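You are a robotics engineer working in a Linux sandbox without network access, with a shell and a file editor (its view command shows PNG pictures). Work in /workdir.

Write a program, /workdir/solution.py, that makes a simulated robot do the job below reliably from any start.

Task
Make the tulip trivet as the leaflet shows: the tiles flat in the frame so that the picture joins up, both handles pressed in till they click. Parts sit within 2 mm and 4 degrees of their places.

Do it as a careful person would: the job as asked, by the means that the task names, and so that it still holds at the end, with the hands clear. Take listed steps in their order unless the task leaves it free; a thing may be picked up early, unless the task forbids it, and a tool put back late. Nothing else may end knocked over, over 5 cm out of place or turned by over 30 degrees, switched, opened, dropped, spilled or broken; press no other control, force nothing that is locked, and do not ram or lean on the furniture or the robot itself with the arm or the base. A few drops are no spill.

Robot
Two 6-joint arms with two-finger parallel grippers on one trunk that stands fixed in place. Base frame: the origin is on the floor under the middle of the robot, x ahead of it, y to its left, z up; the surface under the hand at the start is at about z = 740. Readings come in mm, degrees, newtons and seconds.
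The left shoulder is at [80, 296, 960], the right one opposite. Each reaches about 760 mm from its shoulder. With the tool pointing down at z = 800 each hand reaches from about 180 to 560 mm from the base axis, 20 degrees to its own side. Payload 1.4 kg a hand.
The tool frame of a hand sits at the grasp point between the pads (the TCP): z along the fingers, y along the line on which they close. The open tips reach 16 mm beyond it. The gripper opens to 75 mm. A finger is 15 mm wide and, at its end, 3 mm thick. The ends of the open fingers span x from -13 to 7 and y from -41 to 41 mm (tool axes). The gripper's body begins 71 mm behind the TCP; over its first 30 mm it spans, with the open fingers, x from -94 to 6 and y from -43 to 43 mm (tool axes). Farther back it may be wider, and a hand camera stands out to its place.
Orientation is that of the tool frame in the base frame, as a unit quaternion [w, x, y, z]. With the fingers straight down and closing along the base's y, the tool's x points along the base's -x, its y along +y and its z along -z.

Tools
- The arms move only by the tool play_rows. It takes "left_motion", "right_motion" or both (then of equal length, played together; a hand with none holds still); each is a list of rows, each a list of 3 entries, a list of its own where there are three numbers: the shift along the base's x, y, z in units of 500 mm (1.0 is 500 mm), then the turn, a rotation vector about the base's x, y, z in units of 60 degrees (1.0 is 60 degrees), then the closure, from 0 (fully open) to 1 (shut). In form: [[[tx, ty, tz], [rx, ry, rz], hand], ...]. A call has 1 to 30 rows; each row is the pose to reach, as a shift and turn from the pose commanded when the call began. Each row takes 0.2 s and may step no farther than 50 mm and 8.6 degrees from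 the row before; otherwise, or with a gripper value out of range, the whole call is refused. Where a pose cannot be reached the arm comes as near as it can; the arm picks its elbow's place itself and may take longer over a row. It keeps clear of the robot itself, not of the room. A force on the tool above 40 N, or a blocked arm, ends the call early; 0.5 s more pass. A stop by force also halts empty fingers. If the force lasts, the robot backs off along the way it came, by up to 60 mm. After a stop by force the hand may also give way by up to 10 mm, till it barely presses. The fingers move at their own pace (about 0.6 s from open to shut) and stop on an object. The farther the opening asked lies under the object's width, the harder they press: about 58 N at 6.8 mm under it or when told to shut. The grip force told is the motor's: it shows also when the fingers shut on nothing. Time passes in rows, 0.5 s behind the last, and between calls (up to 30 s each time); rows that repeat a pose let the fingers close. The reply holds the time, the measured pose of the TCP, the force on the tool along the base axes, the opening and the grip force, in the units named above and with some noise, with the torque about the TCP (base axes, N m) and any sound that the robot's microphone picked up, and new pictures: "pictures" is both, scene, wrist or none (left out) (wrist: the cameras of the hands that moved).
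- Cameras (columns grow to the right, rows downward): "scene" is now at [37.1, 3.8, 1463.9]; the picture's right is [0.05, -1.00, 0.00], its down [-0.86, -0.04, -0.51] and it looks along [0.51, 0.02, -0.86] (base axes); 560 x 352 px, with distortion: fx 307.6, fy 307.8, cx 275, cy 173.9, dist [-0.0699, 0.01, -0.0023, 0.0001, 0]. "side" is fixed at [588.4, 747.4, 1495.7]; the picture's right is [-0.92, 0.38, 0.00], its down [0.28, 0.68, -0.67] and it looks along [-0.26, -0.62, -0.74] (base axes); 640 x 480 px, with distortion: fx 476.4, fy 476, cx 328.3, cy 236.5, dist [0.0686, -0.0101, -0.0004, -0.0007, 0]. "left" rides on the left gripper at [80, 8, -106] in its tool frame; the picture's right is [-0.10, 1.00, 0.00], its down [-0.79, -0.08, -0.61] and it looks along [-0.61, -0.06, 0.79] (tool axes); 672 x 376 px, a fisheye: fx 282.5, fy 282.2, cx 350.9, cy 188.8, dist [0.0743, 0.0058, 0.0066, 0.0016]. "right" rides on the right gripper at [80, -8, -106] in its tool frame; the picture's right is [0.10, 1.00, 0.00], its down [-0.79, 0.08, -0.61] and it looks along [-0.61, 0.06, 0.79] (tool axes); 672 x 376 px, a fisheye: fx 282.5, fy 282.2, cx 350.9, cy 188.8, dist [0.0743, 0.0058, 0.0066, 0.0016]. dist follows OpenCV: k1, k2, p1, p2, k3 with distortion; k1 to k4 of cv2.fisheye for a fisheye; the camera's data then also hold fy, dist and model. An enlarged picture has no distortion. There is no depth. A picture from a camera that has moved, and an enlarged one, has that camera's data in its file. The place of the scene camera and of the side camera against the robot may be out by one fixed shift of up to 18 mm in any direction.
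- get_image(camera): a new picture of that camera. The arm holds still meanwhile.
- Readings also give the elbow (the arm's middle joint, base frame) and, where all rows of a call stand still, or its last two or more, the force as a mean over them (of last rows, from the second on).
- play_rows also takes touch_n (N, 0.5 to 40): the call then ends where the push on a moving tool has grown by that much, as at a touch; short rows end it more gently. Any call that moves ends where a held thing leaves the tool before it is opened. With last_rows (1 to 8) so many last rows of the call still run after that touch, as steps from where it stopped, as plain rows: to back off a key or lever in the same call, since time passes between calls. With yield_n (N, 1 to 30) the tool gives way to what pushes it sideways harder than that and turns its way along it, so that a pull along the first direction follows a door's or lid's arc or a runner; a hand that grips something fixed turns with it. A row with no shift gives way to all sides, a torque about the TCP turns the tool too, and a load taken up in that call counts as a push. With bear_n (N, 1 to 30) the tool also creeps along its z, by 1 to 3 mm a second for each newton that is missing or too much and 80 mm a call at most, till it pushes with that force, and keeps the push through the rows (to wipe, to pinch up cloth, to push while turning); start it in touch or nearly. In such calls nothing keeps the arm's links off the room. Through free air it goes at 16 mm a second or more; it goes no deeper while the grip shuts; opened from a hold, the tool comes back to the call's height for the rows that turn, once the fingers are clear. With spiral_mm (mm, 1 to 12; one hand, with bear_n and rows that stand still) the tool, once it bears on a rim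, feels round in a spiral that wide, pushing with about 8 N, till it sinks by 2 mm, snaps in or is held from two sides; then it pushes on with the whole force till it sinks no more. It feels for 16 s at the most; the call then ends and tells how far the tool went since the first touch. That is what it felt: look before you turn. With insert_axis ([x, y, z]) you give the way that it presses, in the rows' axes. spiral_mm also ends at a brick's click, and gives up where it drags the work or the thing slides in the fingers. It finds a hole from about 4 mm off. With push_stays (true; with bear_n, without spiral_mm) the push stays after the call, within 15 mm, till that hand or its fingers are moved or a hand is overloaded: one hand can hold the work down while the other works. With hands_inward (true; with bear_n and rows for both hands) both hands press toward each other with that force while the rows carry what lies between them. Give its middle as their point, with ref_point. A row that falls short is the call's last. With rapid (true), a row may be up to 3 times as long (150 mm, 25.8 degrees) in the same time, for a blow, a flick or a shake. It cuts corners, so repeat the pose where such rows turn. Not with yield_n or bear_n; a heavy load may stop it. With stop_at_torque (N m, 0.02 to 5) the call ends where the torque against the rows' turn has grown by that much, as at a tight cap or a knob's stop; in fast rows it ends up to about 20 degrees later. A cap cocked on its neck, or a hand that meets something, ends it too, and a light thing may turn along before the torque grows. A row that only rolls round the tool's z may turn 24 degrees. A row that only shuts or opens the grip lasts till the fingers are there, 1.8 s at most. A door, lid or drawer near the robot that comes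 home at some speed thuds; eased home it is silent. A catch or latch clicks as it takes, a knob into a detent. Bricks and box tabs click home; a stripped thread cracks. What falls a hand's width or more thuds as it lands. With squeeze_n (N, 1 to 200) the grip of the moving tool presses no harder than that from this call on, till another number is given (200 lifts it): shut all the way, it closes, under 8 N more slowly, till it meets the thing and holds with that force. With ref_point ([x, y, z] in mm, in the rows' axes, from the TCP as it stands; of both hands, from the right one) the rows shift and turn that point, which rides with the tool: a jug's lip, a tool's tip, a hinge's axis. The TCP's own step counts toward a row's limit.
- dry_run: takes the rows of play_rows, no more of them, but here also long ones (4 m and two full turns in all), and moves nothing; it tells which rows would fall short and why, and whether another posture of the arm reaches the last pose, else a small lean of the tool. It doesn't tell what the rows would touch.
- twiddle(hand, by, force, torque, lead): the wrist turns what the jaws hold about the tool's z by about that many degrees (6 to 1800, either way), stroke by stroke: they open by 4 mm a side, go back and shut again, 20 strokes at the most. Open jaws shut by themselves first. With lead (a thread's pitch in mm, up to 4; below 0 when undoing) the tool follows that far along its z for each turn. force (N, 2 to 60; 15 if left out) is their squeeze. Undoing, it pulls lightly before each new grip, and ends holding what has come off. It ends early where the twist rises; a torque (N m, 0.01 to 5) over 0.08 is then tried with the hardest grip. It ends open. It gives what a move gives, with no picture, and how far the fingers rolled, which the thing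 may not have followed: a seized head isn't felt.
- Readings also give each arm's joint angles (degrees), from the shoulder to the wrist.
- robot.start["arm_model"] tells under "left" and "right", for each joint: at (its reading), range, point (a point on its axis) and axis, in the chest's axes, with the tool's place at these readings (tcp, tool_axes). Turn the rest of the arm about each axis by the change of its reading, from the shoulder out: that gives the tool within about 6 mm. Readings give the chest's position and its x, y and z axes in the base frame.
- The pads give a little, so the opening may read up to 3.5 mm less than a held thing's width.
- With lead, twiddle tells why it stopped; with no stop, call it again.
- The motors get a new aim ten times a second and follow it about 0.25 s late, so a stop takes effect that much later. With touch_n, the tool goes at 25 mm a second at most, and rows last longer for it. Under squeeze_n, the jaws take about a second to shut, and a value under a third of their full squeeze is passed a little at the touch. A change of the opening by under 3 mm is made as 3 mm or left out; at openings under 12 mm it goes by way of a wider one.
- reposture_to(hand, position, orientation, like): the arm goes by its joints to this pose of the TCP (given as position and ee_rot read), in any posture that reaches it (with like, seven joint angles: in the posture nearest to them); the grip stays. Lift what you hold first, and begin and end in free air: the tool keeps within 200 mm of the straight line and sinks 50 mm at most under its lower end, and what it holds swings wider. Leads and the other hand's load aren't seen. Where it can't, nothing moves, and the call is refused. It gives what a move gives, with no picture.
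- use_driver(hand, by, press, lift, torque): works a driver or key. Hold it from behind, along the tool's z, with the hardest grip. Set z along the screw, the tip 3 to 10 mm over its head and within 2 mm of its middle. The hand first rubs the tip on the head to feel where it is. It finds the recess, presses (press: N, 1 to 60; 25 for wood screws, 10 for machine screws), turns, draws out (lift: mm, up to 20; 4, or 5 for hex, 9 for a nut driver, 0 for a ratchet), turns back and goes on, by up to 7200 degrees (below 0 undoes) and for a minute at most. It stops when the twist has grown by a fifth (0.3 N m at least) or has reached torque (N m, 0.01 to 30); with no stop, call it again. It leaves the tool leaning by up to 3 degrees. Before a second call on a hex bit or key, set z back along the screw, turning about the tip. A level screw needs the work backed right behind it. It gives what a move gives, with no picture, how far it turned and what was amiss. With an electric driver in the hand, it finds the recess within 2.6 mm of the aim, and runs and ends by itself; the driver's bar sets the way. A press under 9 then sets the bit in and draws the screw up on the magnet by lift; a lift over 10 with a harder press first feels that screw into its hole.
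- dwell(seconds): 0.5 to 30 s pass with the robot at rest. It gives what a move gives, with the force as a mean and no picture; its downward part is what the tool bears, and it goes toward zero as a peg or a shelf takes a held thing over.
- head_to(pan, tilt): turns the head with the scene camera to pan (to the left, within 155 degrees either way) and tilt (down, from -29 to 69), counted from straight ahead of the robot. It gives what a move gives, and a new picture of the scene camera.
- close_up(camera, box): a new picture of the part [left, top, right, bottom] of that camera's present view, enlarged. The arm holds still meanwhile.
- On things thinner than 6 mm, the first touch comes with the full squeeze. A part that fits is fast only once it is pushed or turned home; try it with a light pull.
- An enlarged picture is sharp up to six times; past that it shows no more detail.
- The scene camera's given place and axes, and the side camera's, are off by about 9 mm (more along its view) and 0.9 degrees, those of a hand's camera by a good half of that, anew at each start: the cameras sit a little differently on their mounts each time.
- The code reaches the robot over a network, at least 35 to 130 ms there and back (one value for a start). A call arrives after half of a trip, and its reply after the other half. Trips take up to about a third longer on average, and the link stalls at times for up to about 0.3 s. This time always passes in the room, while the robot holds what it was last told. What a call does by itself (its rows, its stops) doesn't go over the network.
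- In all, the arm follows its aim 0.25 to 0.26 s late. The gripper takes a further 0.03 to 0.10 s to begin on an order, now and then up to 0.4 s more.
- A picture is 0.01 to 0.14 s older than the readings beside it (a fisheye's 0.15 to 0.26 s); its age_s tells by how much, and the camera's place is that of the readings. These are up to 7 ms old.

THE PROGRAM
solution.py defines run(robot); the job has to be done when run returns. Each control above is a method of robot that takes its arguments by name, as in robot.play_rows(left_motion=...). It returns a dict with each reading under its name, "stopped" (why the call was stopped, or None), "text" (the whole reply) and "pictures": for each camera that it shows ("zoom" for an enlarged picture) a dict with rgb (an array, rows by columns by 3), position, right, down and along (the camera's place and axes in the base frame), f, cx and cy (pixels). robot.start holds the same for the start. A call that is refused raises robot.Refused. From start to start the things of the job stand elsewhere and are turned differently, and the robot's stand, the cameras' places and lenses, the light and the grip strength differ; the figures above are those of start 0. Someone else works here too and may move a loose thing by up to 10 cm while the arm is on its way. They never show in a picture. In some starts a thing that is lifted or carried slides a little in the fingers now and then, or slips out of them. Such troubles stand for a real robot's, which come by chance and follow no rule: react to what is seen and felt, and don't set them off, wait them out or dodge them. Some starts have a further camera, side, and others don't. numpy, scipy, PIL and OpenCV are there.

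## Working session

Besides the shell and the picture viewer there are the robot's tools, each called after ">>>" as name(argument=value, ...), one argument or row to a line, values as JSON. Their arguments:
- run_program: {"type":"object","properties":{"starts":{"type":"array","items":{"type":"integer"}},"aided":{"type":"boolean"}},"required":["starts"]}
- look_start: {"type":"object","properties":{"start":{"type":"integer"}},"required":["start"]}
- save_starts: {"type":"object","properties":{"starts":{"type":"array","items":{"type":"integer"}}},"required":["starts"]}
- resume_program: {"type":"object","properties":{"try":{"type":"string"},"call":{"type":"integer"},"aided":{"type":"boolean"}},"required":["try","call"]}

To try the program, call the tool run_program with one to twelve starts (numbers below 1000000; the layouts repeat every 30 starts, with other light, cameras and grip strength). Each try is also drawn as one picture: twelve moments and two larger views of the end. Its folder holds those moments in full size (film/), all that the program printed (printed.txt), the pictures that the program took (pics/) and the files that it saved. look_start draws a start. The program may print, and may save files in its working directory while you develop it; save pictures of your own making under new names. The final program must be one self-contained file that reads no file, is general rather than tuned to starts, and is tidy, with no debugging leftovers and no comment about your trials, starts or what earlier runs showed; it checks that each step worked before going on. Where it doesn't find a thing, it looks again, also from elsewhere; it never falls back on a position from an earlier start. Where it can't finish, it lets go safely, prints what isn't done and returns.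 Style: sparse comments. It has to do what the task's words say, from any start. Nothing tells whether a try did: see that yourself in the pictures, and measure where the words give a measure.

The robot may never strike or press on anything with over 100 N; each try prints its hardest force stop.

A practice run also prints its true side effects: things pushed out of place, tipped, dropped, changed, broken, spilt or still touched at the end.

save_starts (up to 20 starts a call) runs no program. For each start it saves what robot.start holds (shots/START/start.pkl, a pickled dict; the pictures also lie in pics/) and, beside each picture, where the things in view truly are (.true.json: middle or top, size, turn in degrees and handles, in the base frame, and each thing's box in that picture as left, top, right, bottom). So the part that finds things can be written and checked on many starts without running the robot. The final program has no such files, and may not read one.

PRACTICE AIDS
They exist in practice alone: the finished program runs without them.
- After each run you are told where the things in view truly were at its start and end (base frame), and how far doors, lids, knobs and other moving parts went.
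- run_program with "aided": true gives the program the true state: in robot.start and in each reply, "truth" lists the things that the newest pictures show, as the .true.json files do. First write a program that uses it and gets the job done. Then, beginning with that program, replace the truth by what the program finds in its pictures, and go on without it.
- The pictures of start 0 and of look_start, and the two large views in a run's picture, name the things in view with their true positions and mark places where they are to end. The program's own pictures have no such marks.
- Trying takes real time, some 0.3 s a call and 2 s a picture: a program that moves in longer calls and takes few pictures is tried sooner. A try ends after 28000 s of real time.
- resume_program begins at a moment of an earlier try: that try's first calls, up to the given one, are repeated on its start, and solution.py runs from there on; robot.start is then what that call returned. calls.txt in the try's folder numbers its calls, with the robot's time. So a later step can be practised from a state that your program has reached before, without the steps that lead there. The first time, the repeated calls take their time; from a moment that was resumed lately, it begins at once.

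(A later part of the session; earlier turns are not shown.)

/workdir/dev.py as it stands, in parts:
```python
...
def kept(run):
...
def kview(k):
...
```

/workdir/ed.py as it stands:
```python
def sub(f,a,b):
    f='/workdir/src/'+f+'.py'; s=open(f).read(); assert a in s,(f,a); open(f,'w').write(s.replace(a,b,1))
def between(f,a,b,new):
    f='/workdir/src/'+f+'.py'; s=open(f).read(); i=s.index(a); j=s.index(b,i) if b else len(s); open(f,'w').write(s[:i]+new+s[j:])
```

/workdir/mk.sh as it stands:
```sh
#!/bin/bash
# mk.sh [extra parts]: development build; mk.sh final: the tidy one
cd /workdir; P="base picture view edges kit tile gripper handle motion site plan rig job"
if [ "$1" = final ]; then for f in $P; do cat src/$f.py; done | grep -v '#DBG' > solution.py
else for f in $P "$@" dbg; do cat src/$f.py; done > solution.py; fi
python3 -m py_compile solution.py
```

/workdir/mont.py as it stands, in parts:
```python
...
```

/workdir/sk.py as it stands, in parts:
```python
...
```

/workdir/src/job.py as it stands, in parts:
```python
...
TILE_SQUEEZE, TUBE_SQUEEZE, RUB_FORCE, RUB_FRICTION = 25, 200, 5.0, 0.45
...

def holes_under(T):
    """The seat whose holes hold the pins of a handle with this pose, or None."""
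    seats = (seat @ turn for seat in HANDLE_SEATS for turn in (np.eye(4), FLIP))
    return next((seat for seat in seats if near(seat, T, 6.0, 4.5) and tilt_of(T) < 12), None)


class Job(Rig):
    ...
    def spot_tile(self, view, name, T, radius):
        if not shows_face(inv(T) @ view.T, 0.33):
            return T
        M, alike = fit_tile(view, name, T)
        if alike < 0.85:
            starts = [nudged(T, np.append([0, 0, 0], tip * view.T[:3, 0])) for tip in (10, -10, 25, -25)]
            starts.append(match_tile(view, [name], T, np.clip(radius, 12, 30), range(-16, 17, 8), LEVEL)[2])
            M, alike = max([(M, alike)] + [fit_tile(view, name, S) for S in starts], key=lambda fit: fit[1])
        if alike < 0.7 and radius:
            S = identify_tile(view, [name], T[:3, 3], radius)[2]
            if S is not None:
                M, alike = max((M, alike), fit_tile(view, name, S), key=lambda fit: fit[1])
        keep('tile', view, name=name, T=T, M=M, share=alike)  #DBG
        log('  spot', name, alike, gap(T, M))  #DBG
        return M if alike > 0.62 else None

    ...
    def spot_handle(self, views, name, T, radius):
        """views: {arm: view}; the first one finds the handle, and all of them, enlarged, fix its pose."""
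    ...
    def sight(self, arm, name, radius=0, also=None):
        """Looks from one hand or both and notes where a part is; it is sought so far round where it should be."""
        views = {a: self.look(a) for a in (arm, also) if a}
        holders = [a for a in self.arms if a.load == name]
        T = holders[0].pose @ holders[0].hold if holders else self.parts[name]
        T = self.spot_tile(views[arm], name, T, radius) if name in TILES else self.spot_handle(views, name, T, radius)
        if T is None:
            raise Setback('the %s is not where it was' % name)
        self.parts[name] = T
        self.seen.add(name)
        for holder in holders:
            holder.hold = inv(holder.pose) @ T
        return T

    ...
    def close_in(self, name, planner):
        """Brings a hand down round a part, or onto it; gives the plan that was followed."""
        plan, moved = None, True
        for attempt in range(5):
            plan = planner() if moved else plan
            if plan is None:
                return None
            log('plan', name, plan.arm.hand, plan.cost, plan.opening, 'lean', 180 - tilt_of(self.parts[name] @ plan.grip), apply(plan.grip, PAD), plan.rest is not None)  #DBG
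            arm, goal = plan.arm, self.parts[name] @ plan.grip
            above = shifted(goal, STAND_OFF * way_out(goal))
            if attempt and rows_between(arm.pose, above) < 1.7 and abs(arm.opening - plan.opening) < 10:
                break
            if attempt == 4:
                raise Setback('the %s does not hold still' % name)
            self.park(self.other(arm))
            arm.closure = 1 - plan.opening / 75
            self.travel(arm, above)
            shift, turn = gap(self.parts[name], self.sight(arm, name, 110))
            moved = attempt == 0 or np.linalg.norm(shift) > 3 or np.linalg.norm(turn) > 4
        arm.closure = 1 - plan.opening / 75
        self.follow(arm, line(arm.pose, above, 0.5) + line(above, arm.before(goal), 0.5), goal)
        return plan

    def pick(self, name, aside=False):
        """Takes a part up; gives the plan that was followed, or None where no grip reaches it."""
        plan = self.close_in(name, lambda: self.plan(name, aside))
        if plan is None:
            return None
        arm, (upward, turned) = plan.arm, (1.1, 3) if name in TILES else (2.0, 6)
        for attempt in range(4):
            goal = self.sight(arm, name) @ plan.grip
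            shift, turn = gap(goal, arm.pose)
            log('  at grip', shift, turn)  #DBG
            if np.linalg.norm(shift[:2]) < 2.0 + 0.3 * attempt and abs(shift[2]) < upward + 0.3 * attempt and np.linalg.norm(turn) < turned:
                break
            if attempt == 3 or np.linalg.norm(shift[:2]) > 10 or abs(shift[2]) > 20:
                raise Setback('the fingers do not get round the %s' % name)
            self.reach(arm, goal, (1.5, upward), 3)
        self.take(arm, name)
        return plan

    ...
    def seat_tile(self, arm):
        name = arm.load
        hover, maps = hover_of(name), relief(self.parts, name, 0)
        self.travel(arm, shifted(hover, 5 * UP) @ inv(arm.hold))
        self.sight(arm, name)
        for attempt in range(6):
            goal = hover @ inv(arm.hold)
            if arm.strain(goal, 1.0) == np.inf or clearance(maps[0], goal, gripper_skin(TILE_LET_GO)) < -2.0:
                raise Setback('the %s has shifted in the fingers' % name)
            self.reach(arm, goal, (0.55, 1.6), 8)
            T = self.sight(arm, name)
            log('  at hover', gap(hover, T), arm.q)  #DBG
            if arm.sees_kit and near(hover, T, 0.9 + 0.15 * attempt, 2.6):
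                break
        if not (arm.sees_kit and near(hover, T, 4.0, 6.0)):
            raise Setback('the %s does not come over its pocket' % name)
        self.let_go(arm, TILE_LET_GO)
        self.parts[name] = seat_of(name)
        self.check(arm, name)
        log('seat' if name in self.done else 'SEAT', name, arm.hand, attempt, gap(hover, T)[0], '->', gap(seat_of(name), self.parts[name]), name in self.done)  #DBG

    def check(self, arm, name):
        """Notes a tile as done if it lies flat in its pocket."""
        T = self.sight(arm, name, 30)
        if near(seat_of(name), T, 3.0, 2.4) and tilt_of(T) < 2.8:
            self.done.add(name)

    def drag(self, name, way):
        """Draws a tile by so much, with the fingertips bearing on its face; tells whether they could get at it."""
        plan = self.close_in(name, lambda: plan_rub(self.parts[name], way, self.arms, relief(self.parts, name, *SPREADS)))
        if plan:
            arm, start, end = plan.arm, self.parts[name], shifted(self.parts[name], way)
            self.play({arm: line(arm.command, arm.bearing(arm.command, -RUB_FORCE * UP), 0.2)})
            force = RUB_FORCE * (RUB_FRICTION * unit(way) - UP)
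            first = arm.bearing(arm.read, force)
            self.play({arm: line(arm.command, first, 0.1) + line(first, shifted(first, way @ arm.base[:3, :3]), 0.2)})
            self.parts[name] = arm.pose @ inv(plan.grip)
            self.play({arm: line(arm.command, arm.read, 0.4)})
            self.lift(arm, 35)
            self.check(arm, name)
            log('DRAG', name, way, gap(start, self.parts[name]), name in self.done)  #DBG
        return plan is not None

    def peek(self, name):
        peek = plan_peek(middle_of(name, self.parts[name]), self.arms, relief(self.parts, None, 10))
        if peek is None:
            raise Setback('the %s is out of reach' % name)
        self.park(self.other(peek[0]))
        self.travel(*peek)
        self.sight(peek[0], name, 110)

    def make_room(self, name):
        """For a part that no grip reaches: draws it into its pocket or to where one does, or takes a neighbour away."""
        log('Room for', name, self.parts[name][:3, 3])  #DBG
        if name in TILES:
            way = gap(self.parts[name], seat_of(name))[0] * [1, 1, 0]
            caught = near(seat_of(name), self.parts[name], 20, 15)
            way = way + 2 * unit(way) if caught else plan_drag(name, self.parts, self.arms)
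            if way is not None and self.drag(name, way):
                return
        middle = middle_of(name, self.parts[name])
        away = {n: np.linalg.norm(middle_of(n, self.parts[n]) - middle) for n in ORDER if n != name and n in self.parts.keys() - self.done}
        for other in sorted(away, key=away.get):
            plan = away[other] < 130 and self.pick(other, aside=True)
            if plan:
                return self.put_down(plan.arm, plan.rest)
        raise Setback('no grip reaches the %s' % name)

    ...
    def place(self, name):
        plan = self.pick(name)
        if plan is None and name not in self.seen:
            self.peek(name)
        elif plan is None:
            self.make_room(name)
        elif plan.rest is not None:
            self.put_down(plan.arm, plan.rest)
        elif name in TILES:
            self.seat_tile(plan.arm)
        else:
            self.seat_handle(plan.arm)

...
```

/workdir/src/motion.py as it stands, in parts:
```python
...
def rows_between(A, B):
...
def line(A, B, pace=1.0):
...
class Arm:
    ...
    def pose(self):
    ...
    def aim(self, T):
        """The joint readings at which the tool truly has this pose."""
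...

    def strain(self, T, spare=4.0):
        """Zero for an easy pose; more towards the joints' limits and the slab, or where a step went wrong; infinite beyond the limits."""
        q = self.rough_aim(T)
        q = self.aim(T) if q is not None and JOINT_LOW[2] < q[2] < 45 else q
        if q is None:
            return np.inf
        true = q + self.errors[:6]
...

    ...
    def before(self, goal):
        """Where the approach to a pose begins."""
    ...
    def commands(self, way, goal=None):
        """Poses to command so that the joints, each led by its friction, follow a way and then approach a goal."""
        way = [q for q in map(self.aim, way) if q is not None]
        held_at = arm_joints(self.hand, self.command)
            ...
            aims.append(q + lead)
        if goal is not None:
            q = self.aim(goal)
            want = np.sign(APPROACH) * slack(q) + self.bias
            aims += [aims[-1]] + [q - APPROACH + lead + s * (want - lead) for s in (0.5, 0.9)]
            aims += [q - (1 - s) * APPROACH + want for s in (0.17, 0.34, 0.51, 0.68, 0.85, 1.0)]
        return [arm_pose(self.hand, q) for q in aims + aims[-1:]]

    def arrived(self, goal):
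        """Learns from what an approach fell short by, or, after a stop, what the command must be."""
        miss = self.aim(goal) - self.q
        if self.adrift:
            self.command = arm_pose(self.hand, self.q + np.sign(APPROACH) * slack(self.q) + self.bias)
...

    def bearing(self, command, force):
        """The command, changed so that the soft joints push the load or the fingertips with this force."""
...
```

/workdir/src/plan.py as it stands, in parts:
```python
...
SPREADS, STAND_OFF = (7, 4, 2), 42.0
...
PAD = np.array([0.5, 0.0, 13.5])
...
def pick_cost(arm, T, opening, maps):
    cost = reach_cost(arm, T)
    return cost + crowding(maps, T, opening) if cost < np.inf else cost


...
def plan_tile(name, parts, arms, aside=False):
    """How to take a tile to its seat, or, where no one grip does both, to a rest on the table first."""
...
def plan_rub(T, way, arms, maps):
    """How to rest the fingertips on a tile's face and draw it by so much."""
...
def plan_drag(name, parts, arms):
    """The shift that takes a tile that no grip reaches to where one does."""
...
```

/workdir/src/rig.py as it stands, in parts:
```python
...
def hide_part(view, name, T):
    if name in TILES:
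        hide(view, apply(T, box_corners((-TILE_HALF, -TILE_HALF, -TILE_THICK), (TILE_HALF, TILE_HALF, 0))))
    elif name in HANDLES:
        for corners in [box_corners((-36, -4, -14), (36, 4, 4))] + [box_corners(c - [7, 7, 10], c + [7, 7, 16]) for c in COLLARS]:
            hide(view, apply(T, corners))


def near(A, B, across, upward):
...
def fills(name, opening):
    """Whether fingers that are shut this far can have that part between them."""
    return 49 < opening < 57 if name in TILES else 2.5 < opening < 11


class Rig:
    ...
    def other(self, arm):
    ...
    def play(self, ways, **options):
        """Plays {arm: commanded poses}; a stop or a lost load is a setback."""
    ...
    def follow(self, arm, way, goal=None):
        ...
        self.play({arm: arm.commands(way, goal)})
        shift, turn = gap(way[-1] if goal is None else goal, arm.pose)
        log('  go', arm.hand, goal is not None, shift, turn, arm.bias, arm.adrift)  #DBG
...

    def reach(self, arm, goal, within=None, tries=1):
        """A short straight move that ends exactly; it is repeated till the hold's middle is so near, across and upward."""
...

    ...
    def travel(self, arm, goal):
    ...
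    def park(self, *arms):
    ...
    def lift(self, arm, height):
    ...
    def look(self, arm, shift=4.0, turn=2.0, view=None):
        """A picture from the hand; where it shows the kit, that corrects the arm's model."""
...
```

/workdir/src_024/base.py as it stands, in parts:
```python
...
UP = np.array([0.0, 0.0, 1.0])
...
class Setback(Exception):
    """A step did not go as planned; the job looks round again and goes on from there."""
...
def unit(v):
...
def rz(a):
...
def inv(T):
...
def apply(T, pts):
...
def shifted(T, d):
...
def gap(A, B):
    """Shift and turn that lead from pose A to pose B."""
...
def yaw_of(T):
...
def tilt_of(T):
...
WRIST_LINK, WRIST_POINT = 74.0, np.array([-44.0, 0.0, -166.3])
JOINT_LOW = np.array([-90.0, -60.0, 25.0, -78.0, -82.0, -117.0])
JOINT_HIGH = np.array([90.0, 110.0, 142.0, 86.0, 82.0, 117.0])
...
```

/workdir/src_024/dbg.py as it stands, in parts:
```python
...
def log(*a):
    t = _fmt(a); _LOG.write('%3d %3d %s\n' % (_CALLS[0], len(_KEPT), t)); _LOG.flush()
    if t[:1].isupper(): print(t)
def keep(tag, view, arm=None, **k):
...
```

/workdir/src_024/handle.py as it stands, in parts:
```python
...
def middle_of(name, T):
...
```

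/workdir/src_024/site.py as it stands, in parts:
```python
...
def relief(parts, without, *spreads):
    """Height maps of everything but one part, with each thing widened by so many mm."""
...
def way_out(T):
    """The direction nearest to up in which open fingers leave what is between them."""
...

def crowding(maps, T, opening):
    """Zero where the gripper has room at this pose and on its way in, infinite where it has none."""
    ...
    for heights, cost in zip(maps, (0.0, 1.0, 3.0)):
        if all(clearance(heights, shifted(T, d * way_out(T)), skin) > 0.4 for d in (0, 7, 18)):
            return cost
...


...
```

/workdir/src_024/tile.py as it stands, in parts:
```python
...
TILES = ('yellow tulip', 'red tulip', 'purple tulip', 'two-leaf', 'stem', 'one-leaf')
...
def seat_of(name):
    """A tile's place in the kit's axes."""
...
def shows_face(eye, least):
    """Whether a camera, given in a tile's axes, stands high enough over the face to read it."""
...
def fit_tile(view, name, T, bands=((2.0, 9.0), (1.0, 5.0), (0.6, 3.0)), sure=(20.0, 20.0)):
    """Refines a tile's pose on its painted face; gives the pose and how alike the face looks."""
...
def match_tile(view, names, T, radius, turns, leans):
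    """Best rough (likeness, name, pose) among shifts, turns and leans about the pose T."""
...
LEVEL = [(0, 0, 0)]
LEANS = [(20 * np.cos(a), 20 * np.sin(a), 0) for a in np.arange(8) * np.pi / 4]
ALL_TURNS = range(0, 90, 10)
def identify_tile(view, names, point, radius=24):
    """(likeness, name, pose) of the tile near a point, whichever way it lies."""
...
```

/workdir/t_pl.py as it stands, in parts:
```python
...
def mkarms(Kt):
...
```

```bash
cd /workdir && python3 sk.py 025_start12 65 67; awk '$1>=123 && $1<=128' runs/025_start12/log.txt | cut -c1-170; cat src/tile.py
```

```text
123  62   kit right 0.97 [-1.06 1.23 -1.55] [-0.31 0.02 0.12] [0.15 0.10 0.11 0.05 0.07 0.04]
123  64   spot purple tulip 0.96 [-4.0 -0.55 0.32] [-0.59 -4.7 -1.33]
123  64 DRAG purple tulip [3.1 0.78 -0.00] [1.91 0.46 -2.28] [-0.26 -5.7 -1.49] True
123  64 plan stem right 1.29 67.00 lean 20.15 [0.00 0.00 -2.64] False
124  64   go right True [0.97 -0.67 2.43] [0.12 -0.20 0.03] [-0.02 -0.47 -0.31 -0.24 -0.26 -0.02] False
125  64   kit right 0.96 [0.80 -0.09 1.04] [0.17 -0.49 0.20] [0.20 0.14 0.10 0.05 0.09 0.08]
125  66   spot stem 0.97 [-45.9 21.4 1.38] [-0.12 0.28 -0.93]
125  66 plan stem right 0.71 67.00 lean 19.87 [0.00 0.00 -2.64] False
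126  66   go right True [3.5 -0.05 2.40] [0.10 -0.82 -0.18] [0.03 -0.38 -0.24 -0.31 -0.31 -0.07] False
127  66   kit right 0.70 [0.64 0.20 0.16] [0.14 -0.15 -0.06] [0.22 0.10 0.08 0.03 0.09 0.11]
127  68   spot stem 0.15 [14.0 4.3 -9.5] [1.05 27.3 2.74]
127  68 setback: the stem is not where it was


# ---------------------------------------------------------------- seeing tiles
# Tile axes: origin in the middle of the painted face, x to the picture's top, y to its left.

TILES = ('yellow tulip', 'red tulip', 'purple tulip', 'two-leaf', 'stem', 'one-leaf')
TILE_HALF, TILE_THICK = 27.0, 10.0
CELL = {name: (1 - k // 3 * 2, 1 - k % 3) for k, name in enumerate(TILES)}
FACE_GRID = 0.997 * np.arange(26.5, -27, -1.0)
ARTWORK = cv2.imdecode(np.frombuffer(base64.b64decode(PICTURE), np.uint8), cv2.IMREAD_COLOR)[:, :, ::-1]
FACES = {name: np.log(ARTWORK[k // 3 * 54:k // 3 * 54 + 54, k % 3 * 54:k % 3 * 54 + 54].astype(np.float32) + 14)
         for k, name in enumerate(TILES)}


def seat_of(name):
    """A tile's place in the kit's axes."""
    row, column = CELL[name]
    return pose(None, [row * PITCH / 2, column * PITCH, POCKET_FLOOR + TILE_THICK])


def shows_face(eye, least):
    """Whether a camera, given in a tile's axes, stands high enough over the face to read it."""
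    return unit(eye[:3, 3])[2] > least


def detail(image, valid, fine, coarse):
    """Band-pass of the valid part of an image, which takes out light and shade."""
    v = valid.astype(np.float32)

    def smooth(s):
        return cv2.GaussianBlur(image * v[..., None], (0, 0), s, borderType=cv2.BORDER_CONSTANT) / \
            (cv2.GaussianBlur(v, (0, 0), s, borderType=cv2.BORDER_CONSTANT)[..., None] + 1e-4)
    return smooth(fine) - smooth(coarse)


def log_patch(view, T, xs, ys):
    grid = np.stack([*np.meshgrid(xs, ys, indexing='ij'), np.zeros((len(xs), len(ys)))], -1)
    uv = view.project(grid, T)
    scale = view.f[0] / np.linalg.norm(T[:3, 3] - view.T[:3, 3]) * abs(xs[1] - xs[0])
    rgb = view.sample(uv, round(0.35 * scale * 2) / 2 if scale > 1.5 else 0.0)
    seen = view.sees(uv)
    level = np.percentile(rgb[seen], 80) if seen.any() else 200.0
    return np.log(rgb + 0.07 * level + 1), seen, grid


def fit_tile(view, name, T, bands=((2.0, 9.0), (1.0, 5.0), (0.6, 3.0)), sure=(20.0, 20.0)):
    """Refines a tile's pose on its painted face; gives the pose and how alike the face looks."""
    start, alike = T, 0.0
    inner = np.zeros((54, 54), bool)
    inner[1:-1, 1:-1] = True
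    stiff = stiffness_of(*sure)
    for fine, coarse in bands:
        for _ in range(8):
            patch, seen, grid = log_patch(view, T, FACE_GRID, FACE_GRID)
            valid = seen & inner
            eye = apply(inv(T), view.T[:3, 3])
            if valid.mean() < 0.35 or eye[2] < 0.12 * np.linalg.norm(eye):
                return T, 0.0
            got, want = detail(patch, valid, fine, coarse), detail(FACES[name], valid, fine, coarse)
            a, b = got[valid], want[valid]
            alike = float((a * b).sum() / np.sqrt((a * a).sum() * (b * b).sum() + 1e-9))
            gain = np.sqrt(cv2.GaussianBlur((want ** 2).sum(-1) * valid, (0, 0), 10) /
                           (cv2.GaussianBlur((got ** 2).sum(-1) * valid, (0, 0), 10) + 1e-9))
            got = got * gain[..., None]
            du, dv = (-g[valid] for g in np.gradient((got + want) / 2, axis=(0, 1)))
            p = grid[valid]
            moves = np.stack([np.tile(a, (len(p), 1)) for a in T[:3, :3]] +
                             [np.radians(np.cross(a, p)) for a in T[:3, :3]], 1)
            sight = p - eye
            slide = moves[..., :2] - moves[..., 2:] * (sight[:, :2] / sight[:, 2:])[:, None]
            J = du[..., None] * slide[:, None, :, 0] + dv[..., None] * slide[:, None, :, 1]
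            r = (got - want)[valid]
            size = np.linalg.norm(r, axis=1)
            noise = np.percentile(size, 75) + 0.01
            w = 1 / (1 + (size / (2 * noise)) ** 2) / (3 * noise) ** 2 / max(1.0, 2 * fine) ** 2
            Jw = (J * w[:, None, None]).reshape(-1, 6)
            x = -np.linalg.solve(Jw.T @ J.reshape(-1, 6) + stiff, Jw.T @ r.ravel() + stiff @ np.concatenate(gap(start, T)))
            T = nudged(T, x / max(1.0, np.abs(x).max() / 6))
            if np.abs(x).max() < 0.05 * fine:
                break
    return T, alike


def match_tile(view, names, T, radius, turns, leans):
    """Best rough (likeness, name, pose) among shifts, turns and leans about the pose T."""
    xs = np.arange(round(radius / 2) + 13, -round(radius / 2) - 14, -1) * 2.0
    full = np.ones((27, 27), bool)
    small = {n: detail(cv2.resize(FACES[n], (27, 27), interpolation=cv2.INTER_AREA), full, 0.9, 8.0) for n in names}
    quarters = range(4) if max(turns) - min(turns) > 60 else (0,)
    best = (-1.0, None, T)
    for lean in leans:
        for turn in turns:
            M = pose(rot(lean) @ T[:3, :3] @ rz(turn), T[:3, 3])
            patch, seen, _ = log_patch(view, M, xs, xs)
            patch = detail(patch, seen, 0.9, 12.0) * seen[..., None]
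            for n in names:
                for k in quarters:
                    match = cv2.matchTemplate(patch, np.ascontiguousarray(np.rot90(small[n], k)), cv2.TM_CCOEFF_NORMED)
                    _, score, _, (j, i) = cv2.minMaxLoc(np.nan_to_num(match))
                    if score > best[0]:
                        best = (score, n, M @ pose(rz(90 * k), [xs[i + 13], xs[j + 13], 0]))
    return best


LEVEL = [(0, 0, 0)]
LEANS = [(20 * np.cos(a), 20 * np.sin(a), 0) for a in np.arange(8) * np.pi / 4]
ALL_TURNS = range(0, 90, 10)


def identify_tile(view, names, point, radius=24):
    """(likeness, name, pose) of the tile near a point, whichever way it lies."""
    best = (0.0, None, None)
    for leans in (LEVEL, LEANS[::2], LEANS[1::2], np.multiply(LEANS, 1.7)):
        score, name, T = match_tile(view, names, pose(None, point), radius, ALL_TURNS, leans)
        if score > 0.25:
            T, alike = fit_tile(view, name, T, ((2.0, 9.0), (1.0, 5.0)), ((30.0, 30.0, 2.0), 12.0))
            if alike > best[0] and tilt_of(T) < 50:
                best = (alike, name, T)
        if best[0] > 0.85:
            break
    return best


def peaks(score, count, spacing):
    top = (score == cv2.dilate(score, np.ones((spacing, spacing), np.uint8))) & (score > 0)
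    at = np.argwhere(top)
    return at[np.argsort(-score[top])[:count]]


def table_map(views, z, step):
    """The table top from above, pieced together from the views."""
    xs, ys = np.arange(-330, 250, step), np.arange(-620, 620, step)
    image, have = np.zeros((len(xs), len(ys), 3), np.float32), np.zeros((len(xs), len(ys)), bool)
    for v in sorted(views, key=lambda v: v.f[0]):
        rgb, seen = top_view(v, pose(None, [0, 0, z]), xs, ys)
        image[seen], have = rgb[seen], have | seen
    return image, have, xs, ys


def best_view(views, point, size=45.0):
    """The sharpest view that shows all round a point."""
    ring = point + size * np.array([[1, 1, 0], [1, -1, 0], [-1, 1, 0], [-1, -1, 0]])
    return max(views, key=lambda v: (v.sees(v.project(ring)).sum(), v.f[0]))


def find_tiles(views, names):
    """Poses of those of the named tiles that the views show."""
    z = TILE_THICK - 2
    image, have, xs, ys = table_map(views, z, 2.5)
    r, g, b = np.moveaxis(np.log(image + 0.25 * np.median(image[have]) + 1), -1, 0)
    light = cv2.GaussianBlur(g, (0, 0), 6) - np.median(g[have])
    tints = ((TILES[:1], np.minimum(r, g) - b), (TILES[1:2], r - np.maximum(g, b)),
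             (TILES[2:3], np.minimum(r + 0.3, b) - g), (TILES[3:], g - np.maximum(r, b)))
    found = {}
    for group, tint in tints:
        group = [n for n in group if n in names]
        tint = np.clip(tint - np.median(tint[have]) - 0.1, 0, 0.5) * have
        score = cv2.GaussianBlur(tint, (0, 0), 3.5) * np.clip(light + 0.3, 0.05, 1.0)
        for i, j in peaks(score, 10 if group else 0, 15):
            point = np.array([xs[i], ys[j], z])
            if any(np.linalg.norm(T[:2, 3] - point[:2]) < 25 for _, T in found.values()):
                continue
            alike, name, T = identify_tile(best_view(views, point), group, point)
            if alike > max(0.62, found.get(name, (0,))[0]):
                found[name] = (alike, T)
            if all(found.get(n, (0,))[0] > 0.78 for n in group):
                break
    return {n: T for n, (_, T) in found.items()}
```

View /workdir/v/a.png

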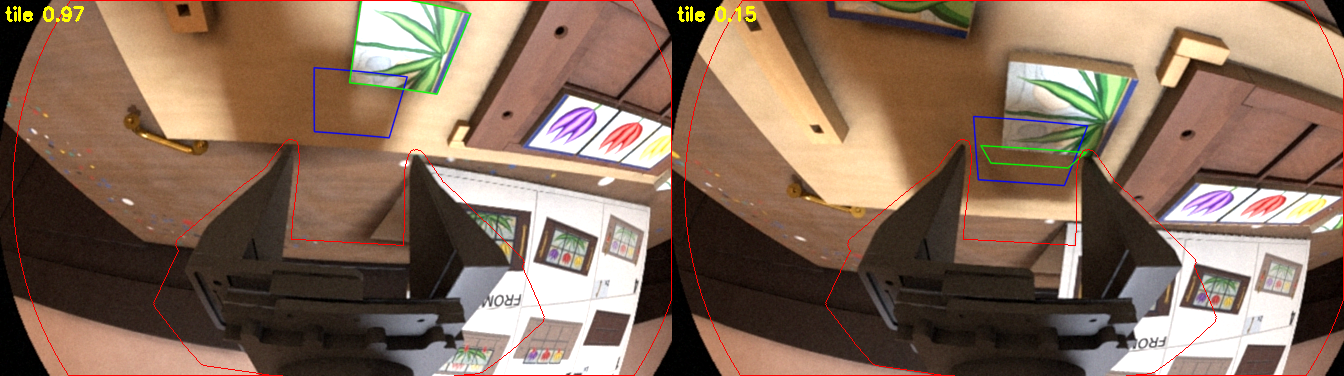

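```bash
cd /workdir && cat > /tmp/q.py <<'E'
exec(open('dev.py').read())
K=kept('025_start12'); k=K[67]; v=kview(k); T=k['T']
for r in (110,60):
  for leans in (LEVEL, LEANS[::2]):
    s,n,M=match_tile(v,['stem'],pose(None,T[:3,3]),r,ALL_TURNS,leans); print(r,s,M[:3,3],yaw_of(M), fit_tile(v,'stem',M)[1])
print(T[:3,3],yaw_of(T))
E
python3 /tmp/q.py
```

```text
110 0.6039326190948486 [ -32.11 -175.47   10.  ] -90.00000000000001 0.9410532712936401
110 0.5476101040840149 [ 100.42 -217.22   20.1 ] -40.00000000000002 0.2723819613456726
60 0.6029520034790039 [ -32.11 -175.47   10.  ] -90.00000000000001 0.9410532712936401
60 0.5136364698410034 [  82.88 -181.31    7.03] 140.0 0.024547435343265533
[  -0.11 -189.47   10.  ] -90.8649468208111
```

```bash
cd /workdir && cat > /tmp/q.py <<'E'
exec(open('dev.py').read())
K=kept('025_start12'); k=K[67]; v=kview(k); T=k['T']
a,n,S=identify_tile(v,['stem'],T[:3,3],110); print(a,n,S)
s,n,M=match_tile(v,['stem'],pose(None,T[:3,3]),110,ALL_TURNS,LEVEL)
M2,a=fit_tile(v,'stem',M,((2.0, 9.0), (1.0, 5.0)), ((30.0, 30.0, 2.0), 12.0)); print(a,gap(M,M2))
M2,a=fit_tile(v,'stem',M); print(a,gap(M,M2))
print(Job.spot_tile(None,v,'stem',T,110))
E
python3 /tmp/q.py
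```

```text
0.929153561592102 stem [[  -0.03    1.      0.    -30.6 ]
 [  -1.     -0.03   -0.01 -174.94]
 [  -0.01   -0.      1.      9.76]
 [   0.      0.      0.      1.  ]]
0.929153561592102 (array([ 1.52,  0.52, -0.24]), array([ 0.37,  0.27, -1.52]))
0.9410532712936401 (array([ 1.36,  0.38, -0.05]), array([ 0.1 ,  0.21, -1.71]))
[[  -0.03    1.      0.    -30.75]
 [  -1.     -0.03   -0.   -175.08]
 [  -0.     -0.      1.      9.94]
 [   0.      0.      0.      1.  ]]
```

```bash
cd /workdir && cat > /tmp/p.py <<'E'
from ed import *
sub('base','JOINT_LOW = np.array([-90.0, -60.0, 25.0,','JOINT_LOW = np.array([-90.0, -60.0, 32.0,')
sub('motion','JOINT_LOW[2] < q[2] < 45 else q','JOINT_LOW[2] < q[2] < 52 else q')
sub('motion','''    def strain(self, T, spare=4.0):''','''    def allowed(self, q):
        """Joint readings kept off the stops; an arm that would be stretched too far is drawn in."""
        low, high = JOINT_LOW + np.maximum(-self.errors[:6], 0), JOINT_HIGH - np.maximum(self.errors[:6], 0)
        return np.clip(q + max(low[2] + 1 - q[2], 0) * np.array([0, -0.49, 1, -0.51, 0, 0]), low, high)

    def strain(self, T, spare=4.0):''')
sub('motion','way = [q for q in map(self.aim, way) if q is not None]','way = [self.allowed(q) for q in map(self.aim, way) if q is not None]')
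sub('motion','''        if goal is not None:
            q = self.aim(goal)
            want''','''        if goal is not None:
            q = self.allowed(self.aim(goal))
            want''')
sub('motion','        miss = self.aim(goal) - self.q\n','        miss = self.allowed(self.aim(goal)) - self.q\n')
between('rig','        shift, turn = gap(way[-1] if goal','    def reach(','''        if goal is not None:
            shift, turn = gap(goal, arm.pose)
            log('  go', arm.hand, shift, turn, arm.bias, arm.adrift)  #DBG
            if not arm.adrift and (np.linalg.norm(shift) > 18 or np.linalg.norm(turn) > 7):
                arm.adrift = True
                raise Setback('something holds the %s hand up' % arm.hand)
            arm.arrived(goal)

''')
sub('rig','49 < opening < 57','49 < opening < 54.8')
sub('site','def crowding(maps, T, opening):','def crowding(maps, T, opening, room=0.4):')
sub('site','skin) > 0.4 for d in','skin) > room for d in')
sub('plan','return cost + crowding(maps, T, opening) if cost','return cost + crowding(maps, T, opening, 1.4) if cost')
sub('job','''        T = self.spot_tile(views[arm], name, T, radius) if name in TILES else self.spot_handle(views, name, T, radius)
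        if T is None:
            raise Setback('the %s is not where it was' % name)
''','''        if name in TILES and not shows_face(inv(T) @ views[arm].T, 0.33):
            return T
        T = self.spot_tile(views[arm], name, T, radius) if name in TILES else self.spot_handle(views, name, T, radius)
        if T is None:
            raise Setback('the %s is not where it was' % name)
        if name in TILES and arm.sees_kit and not holders and seated(name, T):
            self.done.add(name)
''')
sub('job','''        if not shows_face(inv(T) @ view.T, 0.33):
            return T
''','')
sub('job','''        views = {a: self.look(a) for a in (arm, also) if a}
''','''        views = {a: self.look(a) for a in (arm, also) if a}
        self.seen.add(name)
''')
sub('job','''        self.parts[name] = T
        self.seen.add(name)
''','''        self.parts[name] = T
''')
sub('job','def holes_under(T):','''def seated(name, T):
    return near(seat_of(name), T, 3.0, 2.4) and tilt_of(T) < 2.8


def holes_under(T):''')
between('job','        plan, moved = None, True\n','    def pick(','''        plan, moved = None, np.inf
        for attempt in range(6):
            plan = planner() if attempt < 2 or moved > 3 else plan
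            if plan is None or name in self.done:
                return None
            log('plan', name, plan.arm.hand, plan.cost, plan.opening, 'lean', 180 - tilt_of(self.parts[name] @ plan.grip), apply(plan.grip, PAD), plan.rest is not None)  #DBG
            arm, goal = plan.arm, self.parts[name] @ plan.grip
            above = shifted(goal, STAND_OFF * way_out(goal))
            if moved < 15 and rows_between(arm.pose, above) < 1.7 and abs(arm.opening - plan.opening) < 10:
                break
            if attempt == 5:
                raise Setback('the %s does not hold still' % name)
            self.park(self.other(arm))
            arm.closure = 1 - plan.opening / 75
            self.travel(arm, above)
            moved = np.linalg.norm(np.concatenate(gap(self.parts[name], self.sight(arm, name, 110))) * [1, 1, 1, 0.6, 0.6, 0.6])
        arm.closure = 1 - plan.opening / 75
        self.follow(arm, line(arm.pose, above, 0.5) + line(above, arm.before(goal), 0.5), goal)
        return plan

''')
between('job','        self.check(arm, name)\n        log(\'seat\'','    def peek(','''        self.sight(arm, name, 30)
        log('seat' if name in self.done else 'SEAT', name, arm.hand, attempt, gap(hover, T)[0], '->', gap(seat_of(name), self.parts[name]), name in self.done)  #DBG
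        if name not in self.done:
            self.ease_in(name)

    def drag(self, name, way):
        """Draws a tile by so much, with the fingertips bearing on its face; tells whether they could get at it."""
        plan = self.close_in(name, lambda: plan_rub(self.parts[name], way, self.arms, relief(self.parts, name, *SPREADS)))
        if plan is None:
            return False
        arm, start, ahead = plan.arm, plan.arm.pose, unit(way)
        for force in (-RUB_FORCE * UP, RUB_FRICTION * RUB_FORCE * ahead):
            self.play({arm: line(arm.command, arm.bearing(arm.command, force), 0.15)})
        for attempt in range(5):
            left = way - gap(start @ pose(None, PAD), arm.pose @ pose(None, PAD))[0] * [1, 1, 0]
            log('  drag', left, arm.force)  #DBG
            if left @ ahead < 1.0:
                break
            self.play({arm: line(arm.command, shifted(arm.command, left @ arm.base[:3, :3]), 0.2)})
        was = self.parts[name]  #DBG
        self.parts[name] = shifted(self.parts[name], way - left)
        self.play({arm: line(arm.command, arm.read, 0.4)})
        self.lift(arm, 35)
        self.sight(arm, name, 40)
        log('DRAG', name, attempt, way, gap(was, self.parts[name]), name in self.done)  #DBG
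        return True

    def ease_in(self, name):
        """Draws a tile that has caught on a rim into its pocket."""
        way = gap(self.parts[name], seat_of(name))[0] * [1, 1, 0]
        return 0.1 < np.linalg.norm(way) < 20 and self.drag(name, way + 2.5 * unit(way))

''')
between('job',"        if name in TILES:\n            way = gap(self.parts[name], seat_of(name))[0]",'        middle = middle_of(name, self.parts[name])\n        away','''        if name in TILES:
            if self.ease_in(name) or name in self.done:
                return
            way = plan_drag(name, self.parts, self.arms)
            if way is not None and self.drag(name, way):
                return
''')
sub('job','''        plan = self.pick(name)
        if plan is None and name not in self.seen:''','''        plan = self.pick(name)
        if name in self.done:
            return
        if plan is None and name not in self.seen:''')
E
python3 /tmp/p.py; ./mk.sh; python3 t_pl.py; python3 t_ph.py
```

```text
0 3s red l2.4/20 | yel r9.7/40>(0) l1.3/10 | pur l2.1/20 | ste r17.8/50>(11) l1.0/10 | two r11.9/10n>(0) l1.0/0 | one l1.4/10
1 3s red l5.3/0>(0) r2.2/20 | yel r5.2/30 | pur l4.4/10>(0) r1.4/20 | ste r1.4/20 | two r1.9/20 | one l4.0/10>(0) r1.0/10
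2 3s red l4.2/20 | yel r3.7/30 | pur l6.2/0>(0) r1.4/20 | ste r1.4/20 | two r3.2/20 | one l3.3/20
3 4s red r1.5/20 | yel r5.0/20>(0) r1.5/20 | pur l9.4/40>(0) r1.0/10 | ste r9.4/40>(0) r1.0/0 | two r2.2/20 | one l4.3/10>(0) r1.0/0
4 4s red l5.2/10>(0) r2.2/20 | yel r3.7/30 | pur l5.6/10>(0) r1.4/20 | ste r1.4/20 | two r9.5/40>(0) l1.1/10 | one l4.4/20>(0) r1.0/10
5 3s red l2.0/20 | yel r4.4/0>(0) l1.4/20 | pur l5.8/10>(0) r2.0/20 | ste r1.9/20 | two r3.6/30 | one l5.5/20>(0) r1.3/10
6 2s red r1.6/20 | yel r6.0/20 | ste r1.0/10 | two r2.8/0 | one l13.4/40>(0) r1.0/0
7 3s red l4.4/10>(0) r1.4/20 | yel r13.2/10n>(0) r2.9/20 | pur l4.4/10>(0) r1.4/20 | ste r2.8/0 | two r1.4/20 | one l4.1/10>(0) r1.0/0
8 3s red r2.8/20 | yel r6.2/20>(0) l1.8/20 | pur l7.6/0>(0) r1.4/20 | ste r2.4/10 | two r1.9/20 | one l3.4/30
9 3s red l4.4/0>(0) r1.4/20 | yel r3.4/20 | pur r7.4/20>(0) r1.4/20 | ste r1.0/10 | two r1.5/20 | one l4.0/0>(0) r1.0/0
0 1s [-31. 322.] t0: l1.4 o24 at[-1. -1.] | [ -11. -365.] t75: r5.2 o24 at[26. -5.] take 1.1 x-0
1 2s [-35. 360.] t95: l5.5 o24 at[-26.  -4.] take 1.3 x5 | [  88. -374.] t90: r5.2 o24 at[-32. -16.] take 0.7 x1
2 2s [  13. -309.] t99: r5.5 o24 at[-32. -16.] take 1.0 x1 | [-76. 326.] t96: l5.4 o24 at[-26.  -4.] take 1.3 x5
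3 1s [-72. 383.] t47: l7.4 o24 at[-22.  -4.] take 1.4 x7 | [ -51. -339.] t92: r6.9 o24 at[26. -4.] take 3.0 x-0
4 3s [ -46. -248.] t96: r4.9 o24 at[ 32. -16.] take 0.5 x1 | [  4. 385.] t95: l4.6 o24 at[27. -6.] take 0.2 x-1
5 3s [  19. -274.] t95: r4.9 o24 at[ 32. -16.] take 0.5 x1 | [ 83. 339.] t89: l5.3 o24 at[17. -0.] take 2.0 x-6
6 3s [-64. 207.] t93: l4.7 o24 at[-32. -16.] take 0.4 x-1 | [  50. -389.] t103: r6.2 o24 at[-31. -16.] take 1.6 x-0
7 2s [-123. -290.] t99: r5.8 o24 at[-27.  -5.] take 0.6 x1 | [-97.  70.] t85: l5.4 o24 at[ 31. -17.] take 0.2 x-1
8 1s [   5. -307.] t93: r5.7 o24 at[ 32. -16.] take 0.5 x1 | [-66. 276.] t94: l4.9 o24 at[-32. -16.] take 0.5 x-1
9 3s [ -54. -331.] t91: r5.6 o24 at[-26.  -4.] take 1.6 x1 | [-32. 249.] t120: l11.5 o24 at[ 29. -15.] rest l5.3 o24 at[-32. -16.] take 0.5 x-1
```

```bash
cd /workdir && cat > /tmp/q.py <<'E'
exec(open('t_pl.py').read().split("if __name__")[0])
Kt=pose(None,[528,30,753]); arms=mkarms(Kt); n='stem'
for y in (-160,-300,-430):
    txt=[]
    for x in (620,640,660,680,700,720):
        t=''
        for yaw in (0,22,45,67):
            P={n:pose(rz(yaw),[x-528,y-30,10 if x<630 and y>-340 else -3])}
            p=plan_tile(n,P,arms)
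            t+='P' if p else 'd' if plan_drag(n,P,arms) is not None else '-'
        txt.append('%d:%s'%(x,t))
    print(y,*txt)
E
python3 /tmp/q.py; grep -h 'spot' runs/02[345]_*/log.txt | grep -v 'handle' | python3 -c "
import sys,re,numpy as np
for l in sys.stdin:
    v=[float(x) for x in re.findall(r'\[([^\]]*)\]',l)[0].split()]
    if np.hypot(*v[:2])>20: print(l.strip()[:100])"
```

```text
-160 620:PPPP 640:PPdd 660:PPPd 680:PPPd 700:PPdd 720:d-d-
-300 620:PPPP 640:PPdP 660:PPPP 680:PPPP 700:PPdP 720:Pddd
-430 620:PPPP 640:PPPP 660:PPPP 680:PPPP 700:PddP 720:dddd
23  10   spot red tulip 0.88 [-55.2 76.9 -13.6] [2.75 23.1 -13.5]
208  98   spot purple tulip 0.91 [81.0 -10.7 -0.56] [0.46 2.60 7.4]
236 110   spot purple tulip 0.89 [80.6 -10.5 0.41] [0.19 1.87 7.3]
264 122   spot purple tulip 0.91 [80.6 -10.4 -0.11] [0.23 2.17 7.5]
352 166   spot purple tulip 0.91 [80.5 -10.4 0.21] [0.46 2.44 7.4]
435 208   spot purple tulip 0.90 [81.2 -10.3 -0.50] [0.24 2.29 7.3]
485 234   spot purple tulip 0.91 [81.2 -10.3 -0.11] [-0.15 2.12 7.4]
570 278   spot purple tulip 0.91 [80.6 -10.1 -0.07] [0.35 2.24 7.5]
655 322   spot purple tulip 0.91 [81.4 -10.5 -0.15] [0.09 1.74 7.3]
745 368   spot purple tulip 0.91 [81.1 -10.0 -0.29] [0.11 2.28 7.1]
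834 412   spot purple tulip 0.91 [80.5 -9.3 -0.24] [0.03 2.09 7.1]
24  10   spot red tulip 0.95 [73.7 49.1 -11.8] [19.1 -2.16 -14.3]
125  66   spot stem 0.97 [-45.9 21.4 1.38] [-0.12 0.28 -0.93]
```

```bash
cd /workdir && sed -i "s/if t\[:1\].isupper(): print(t)/if t[:1].isupper() and not t.startswith(('Offset','PRESS')): print(t)/" src/dbg.py && ./mk.sh e12
```

```text
(no output)
```

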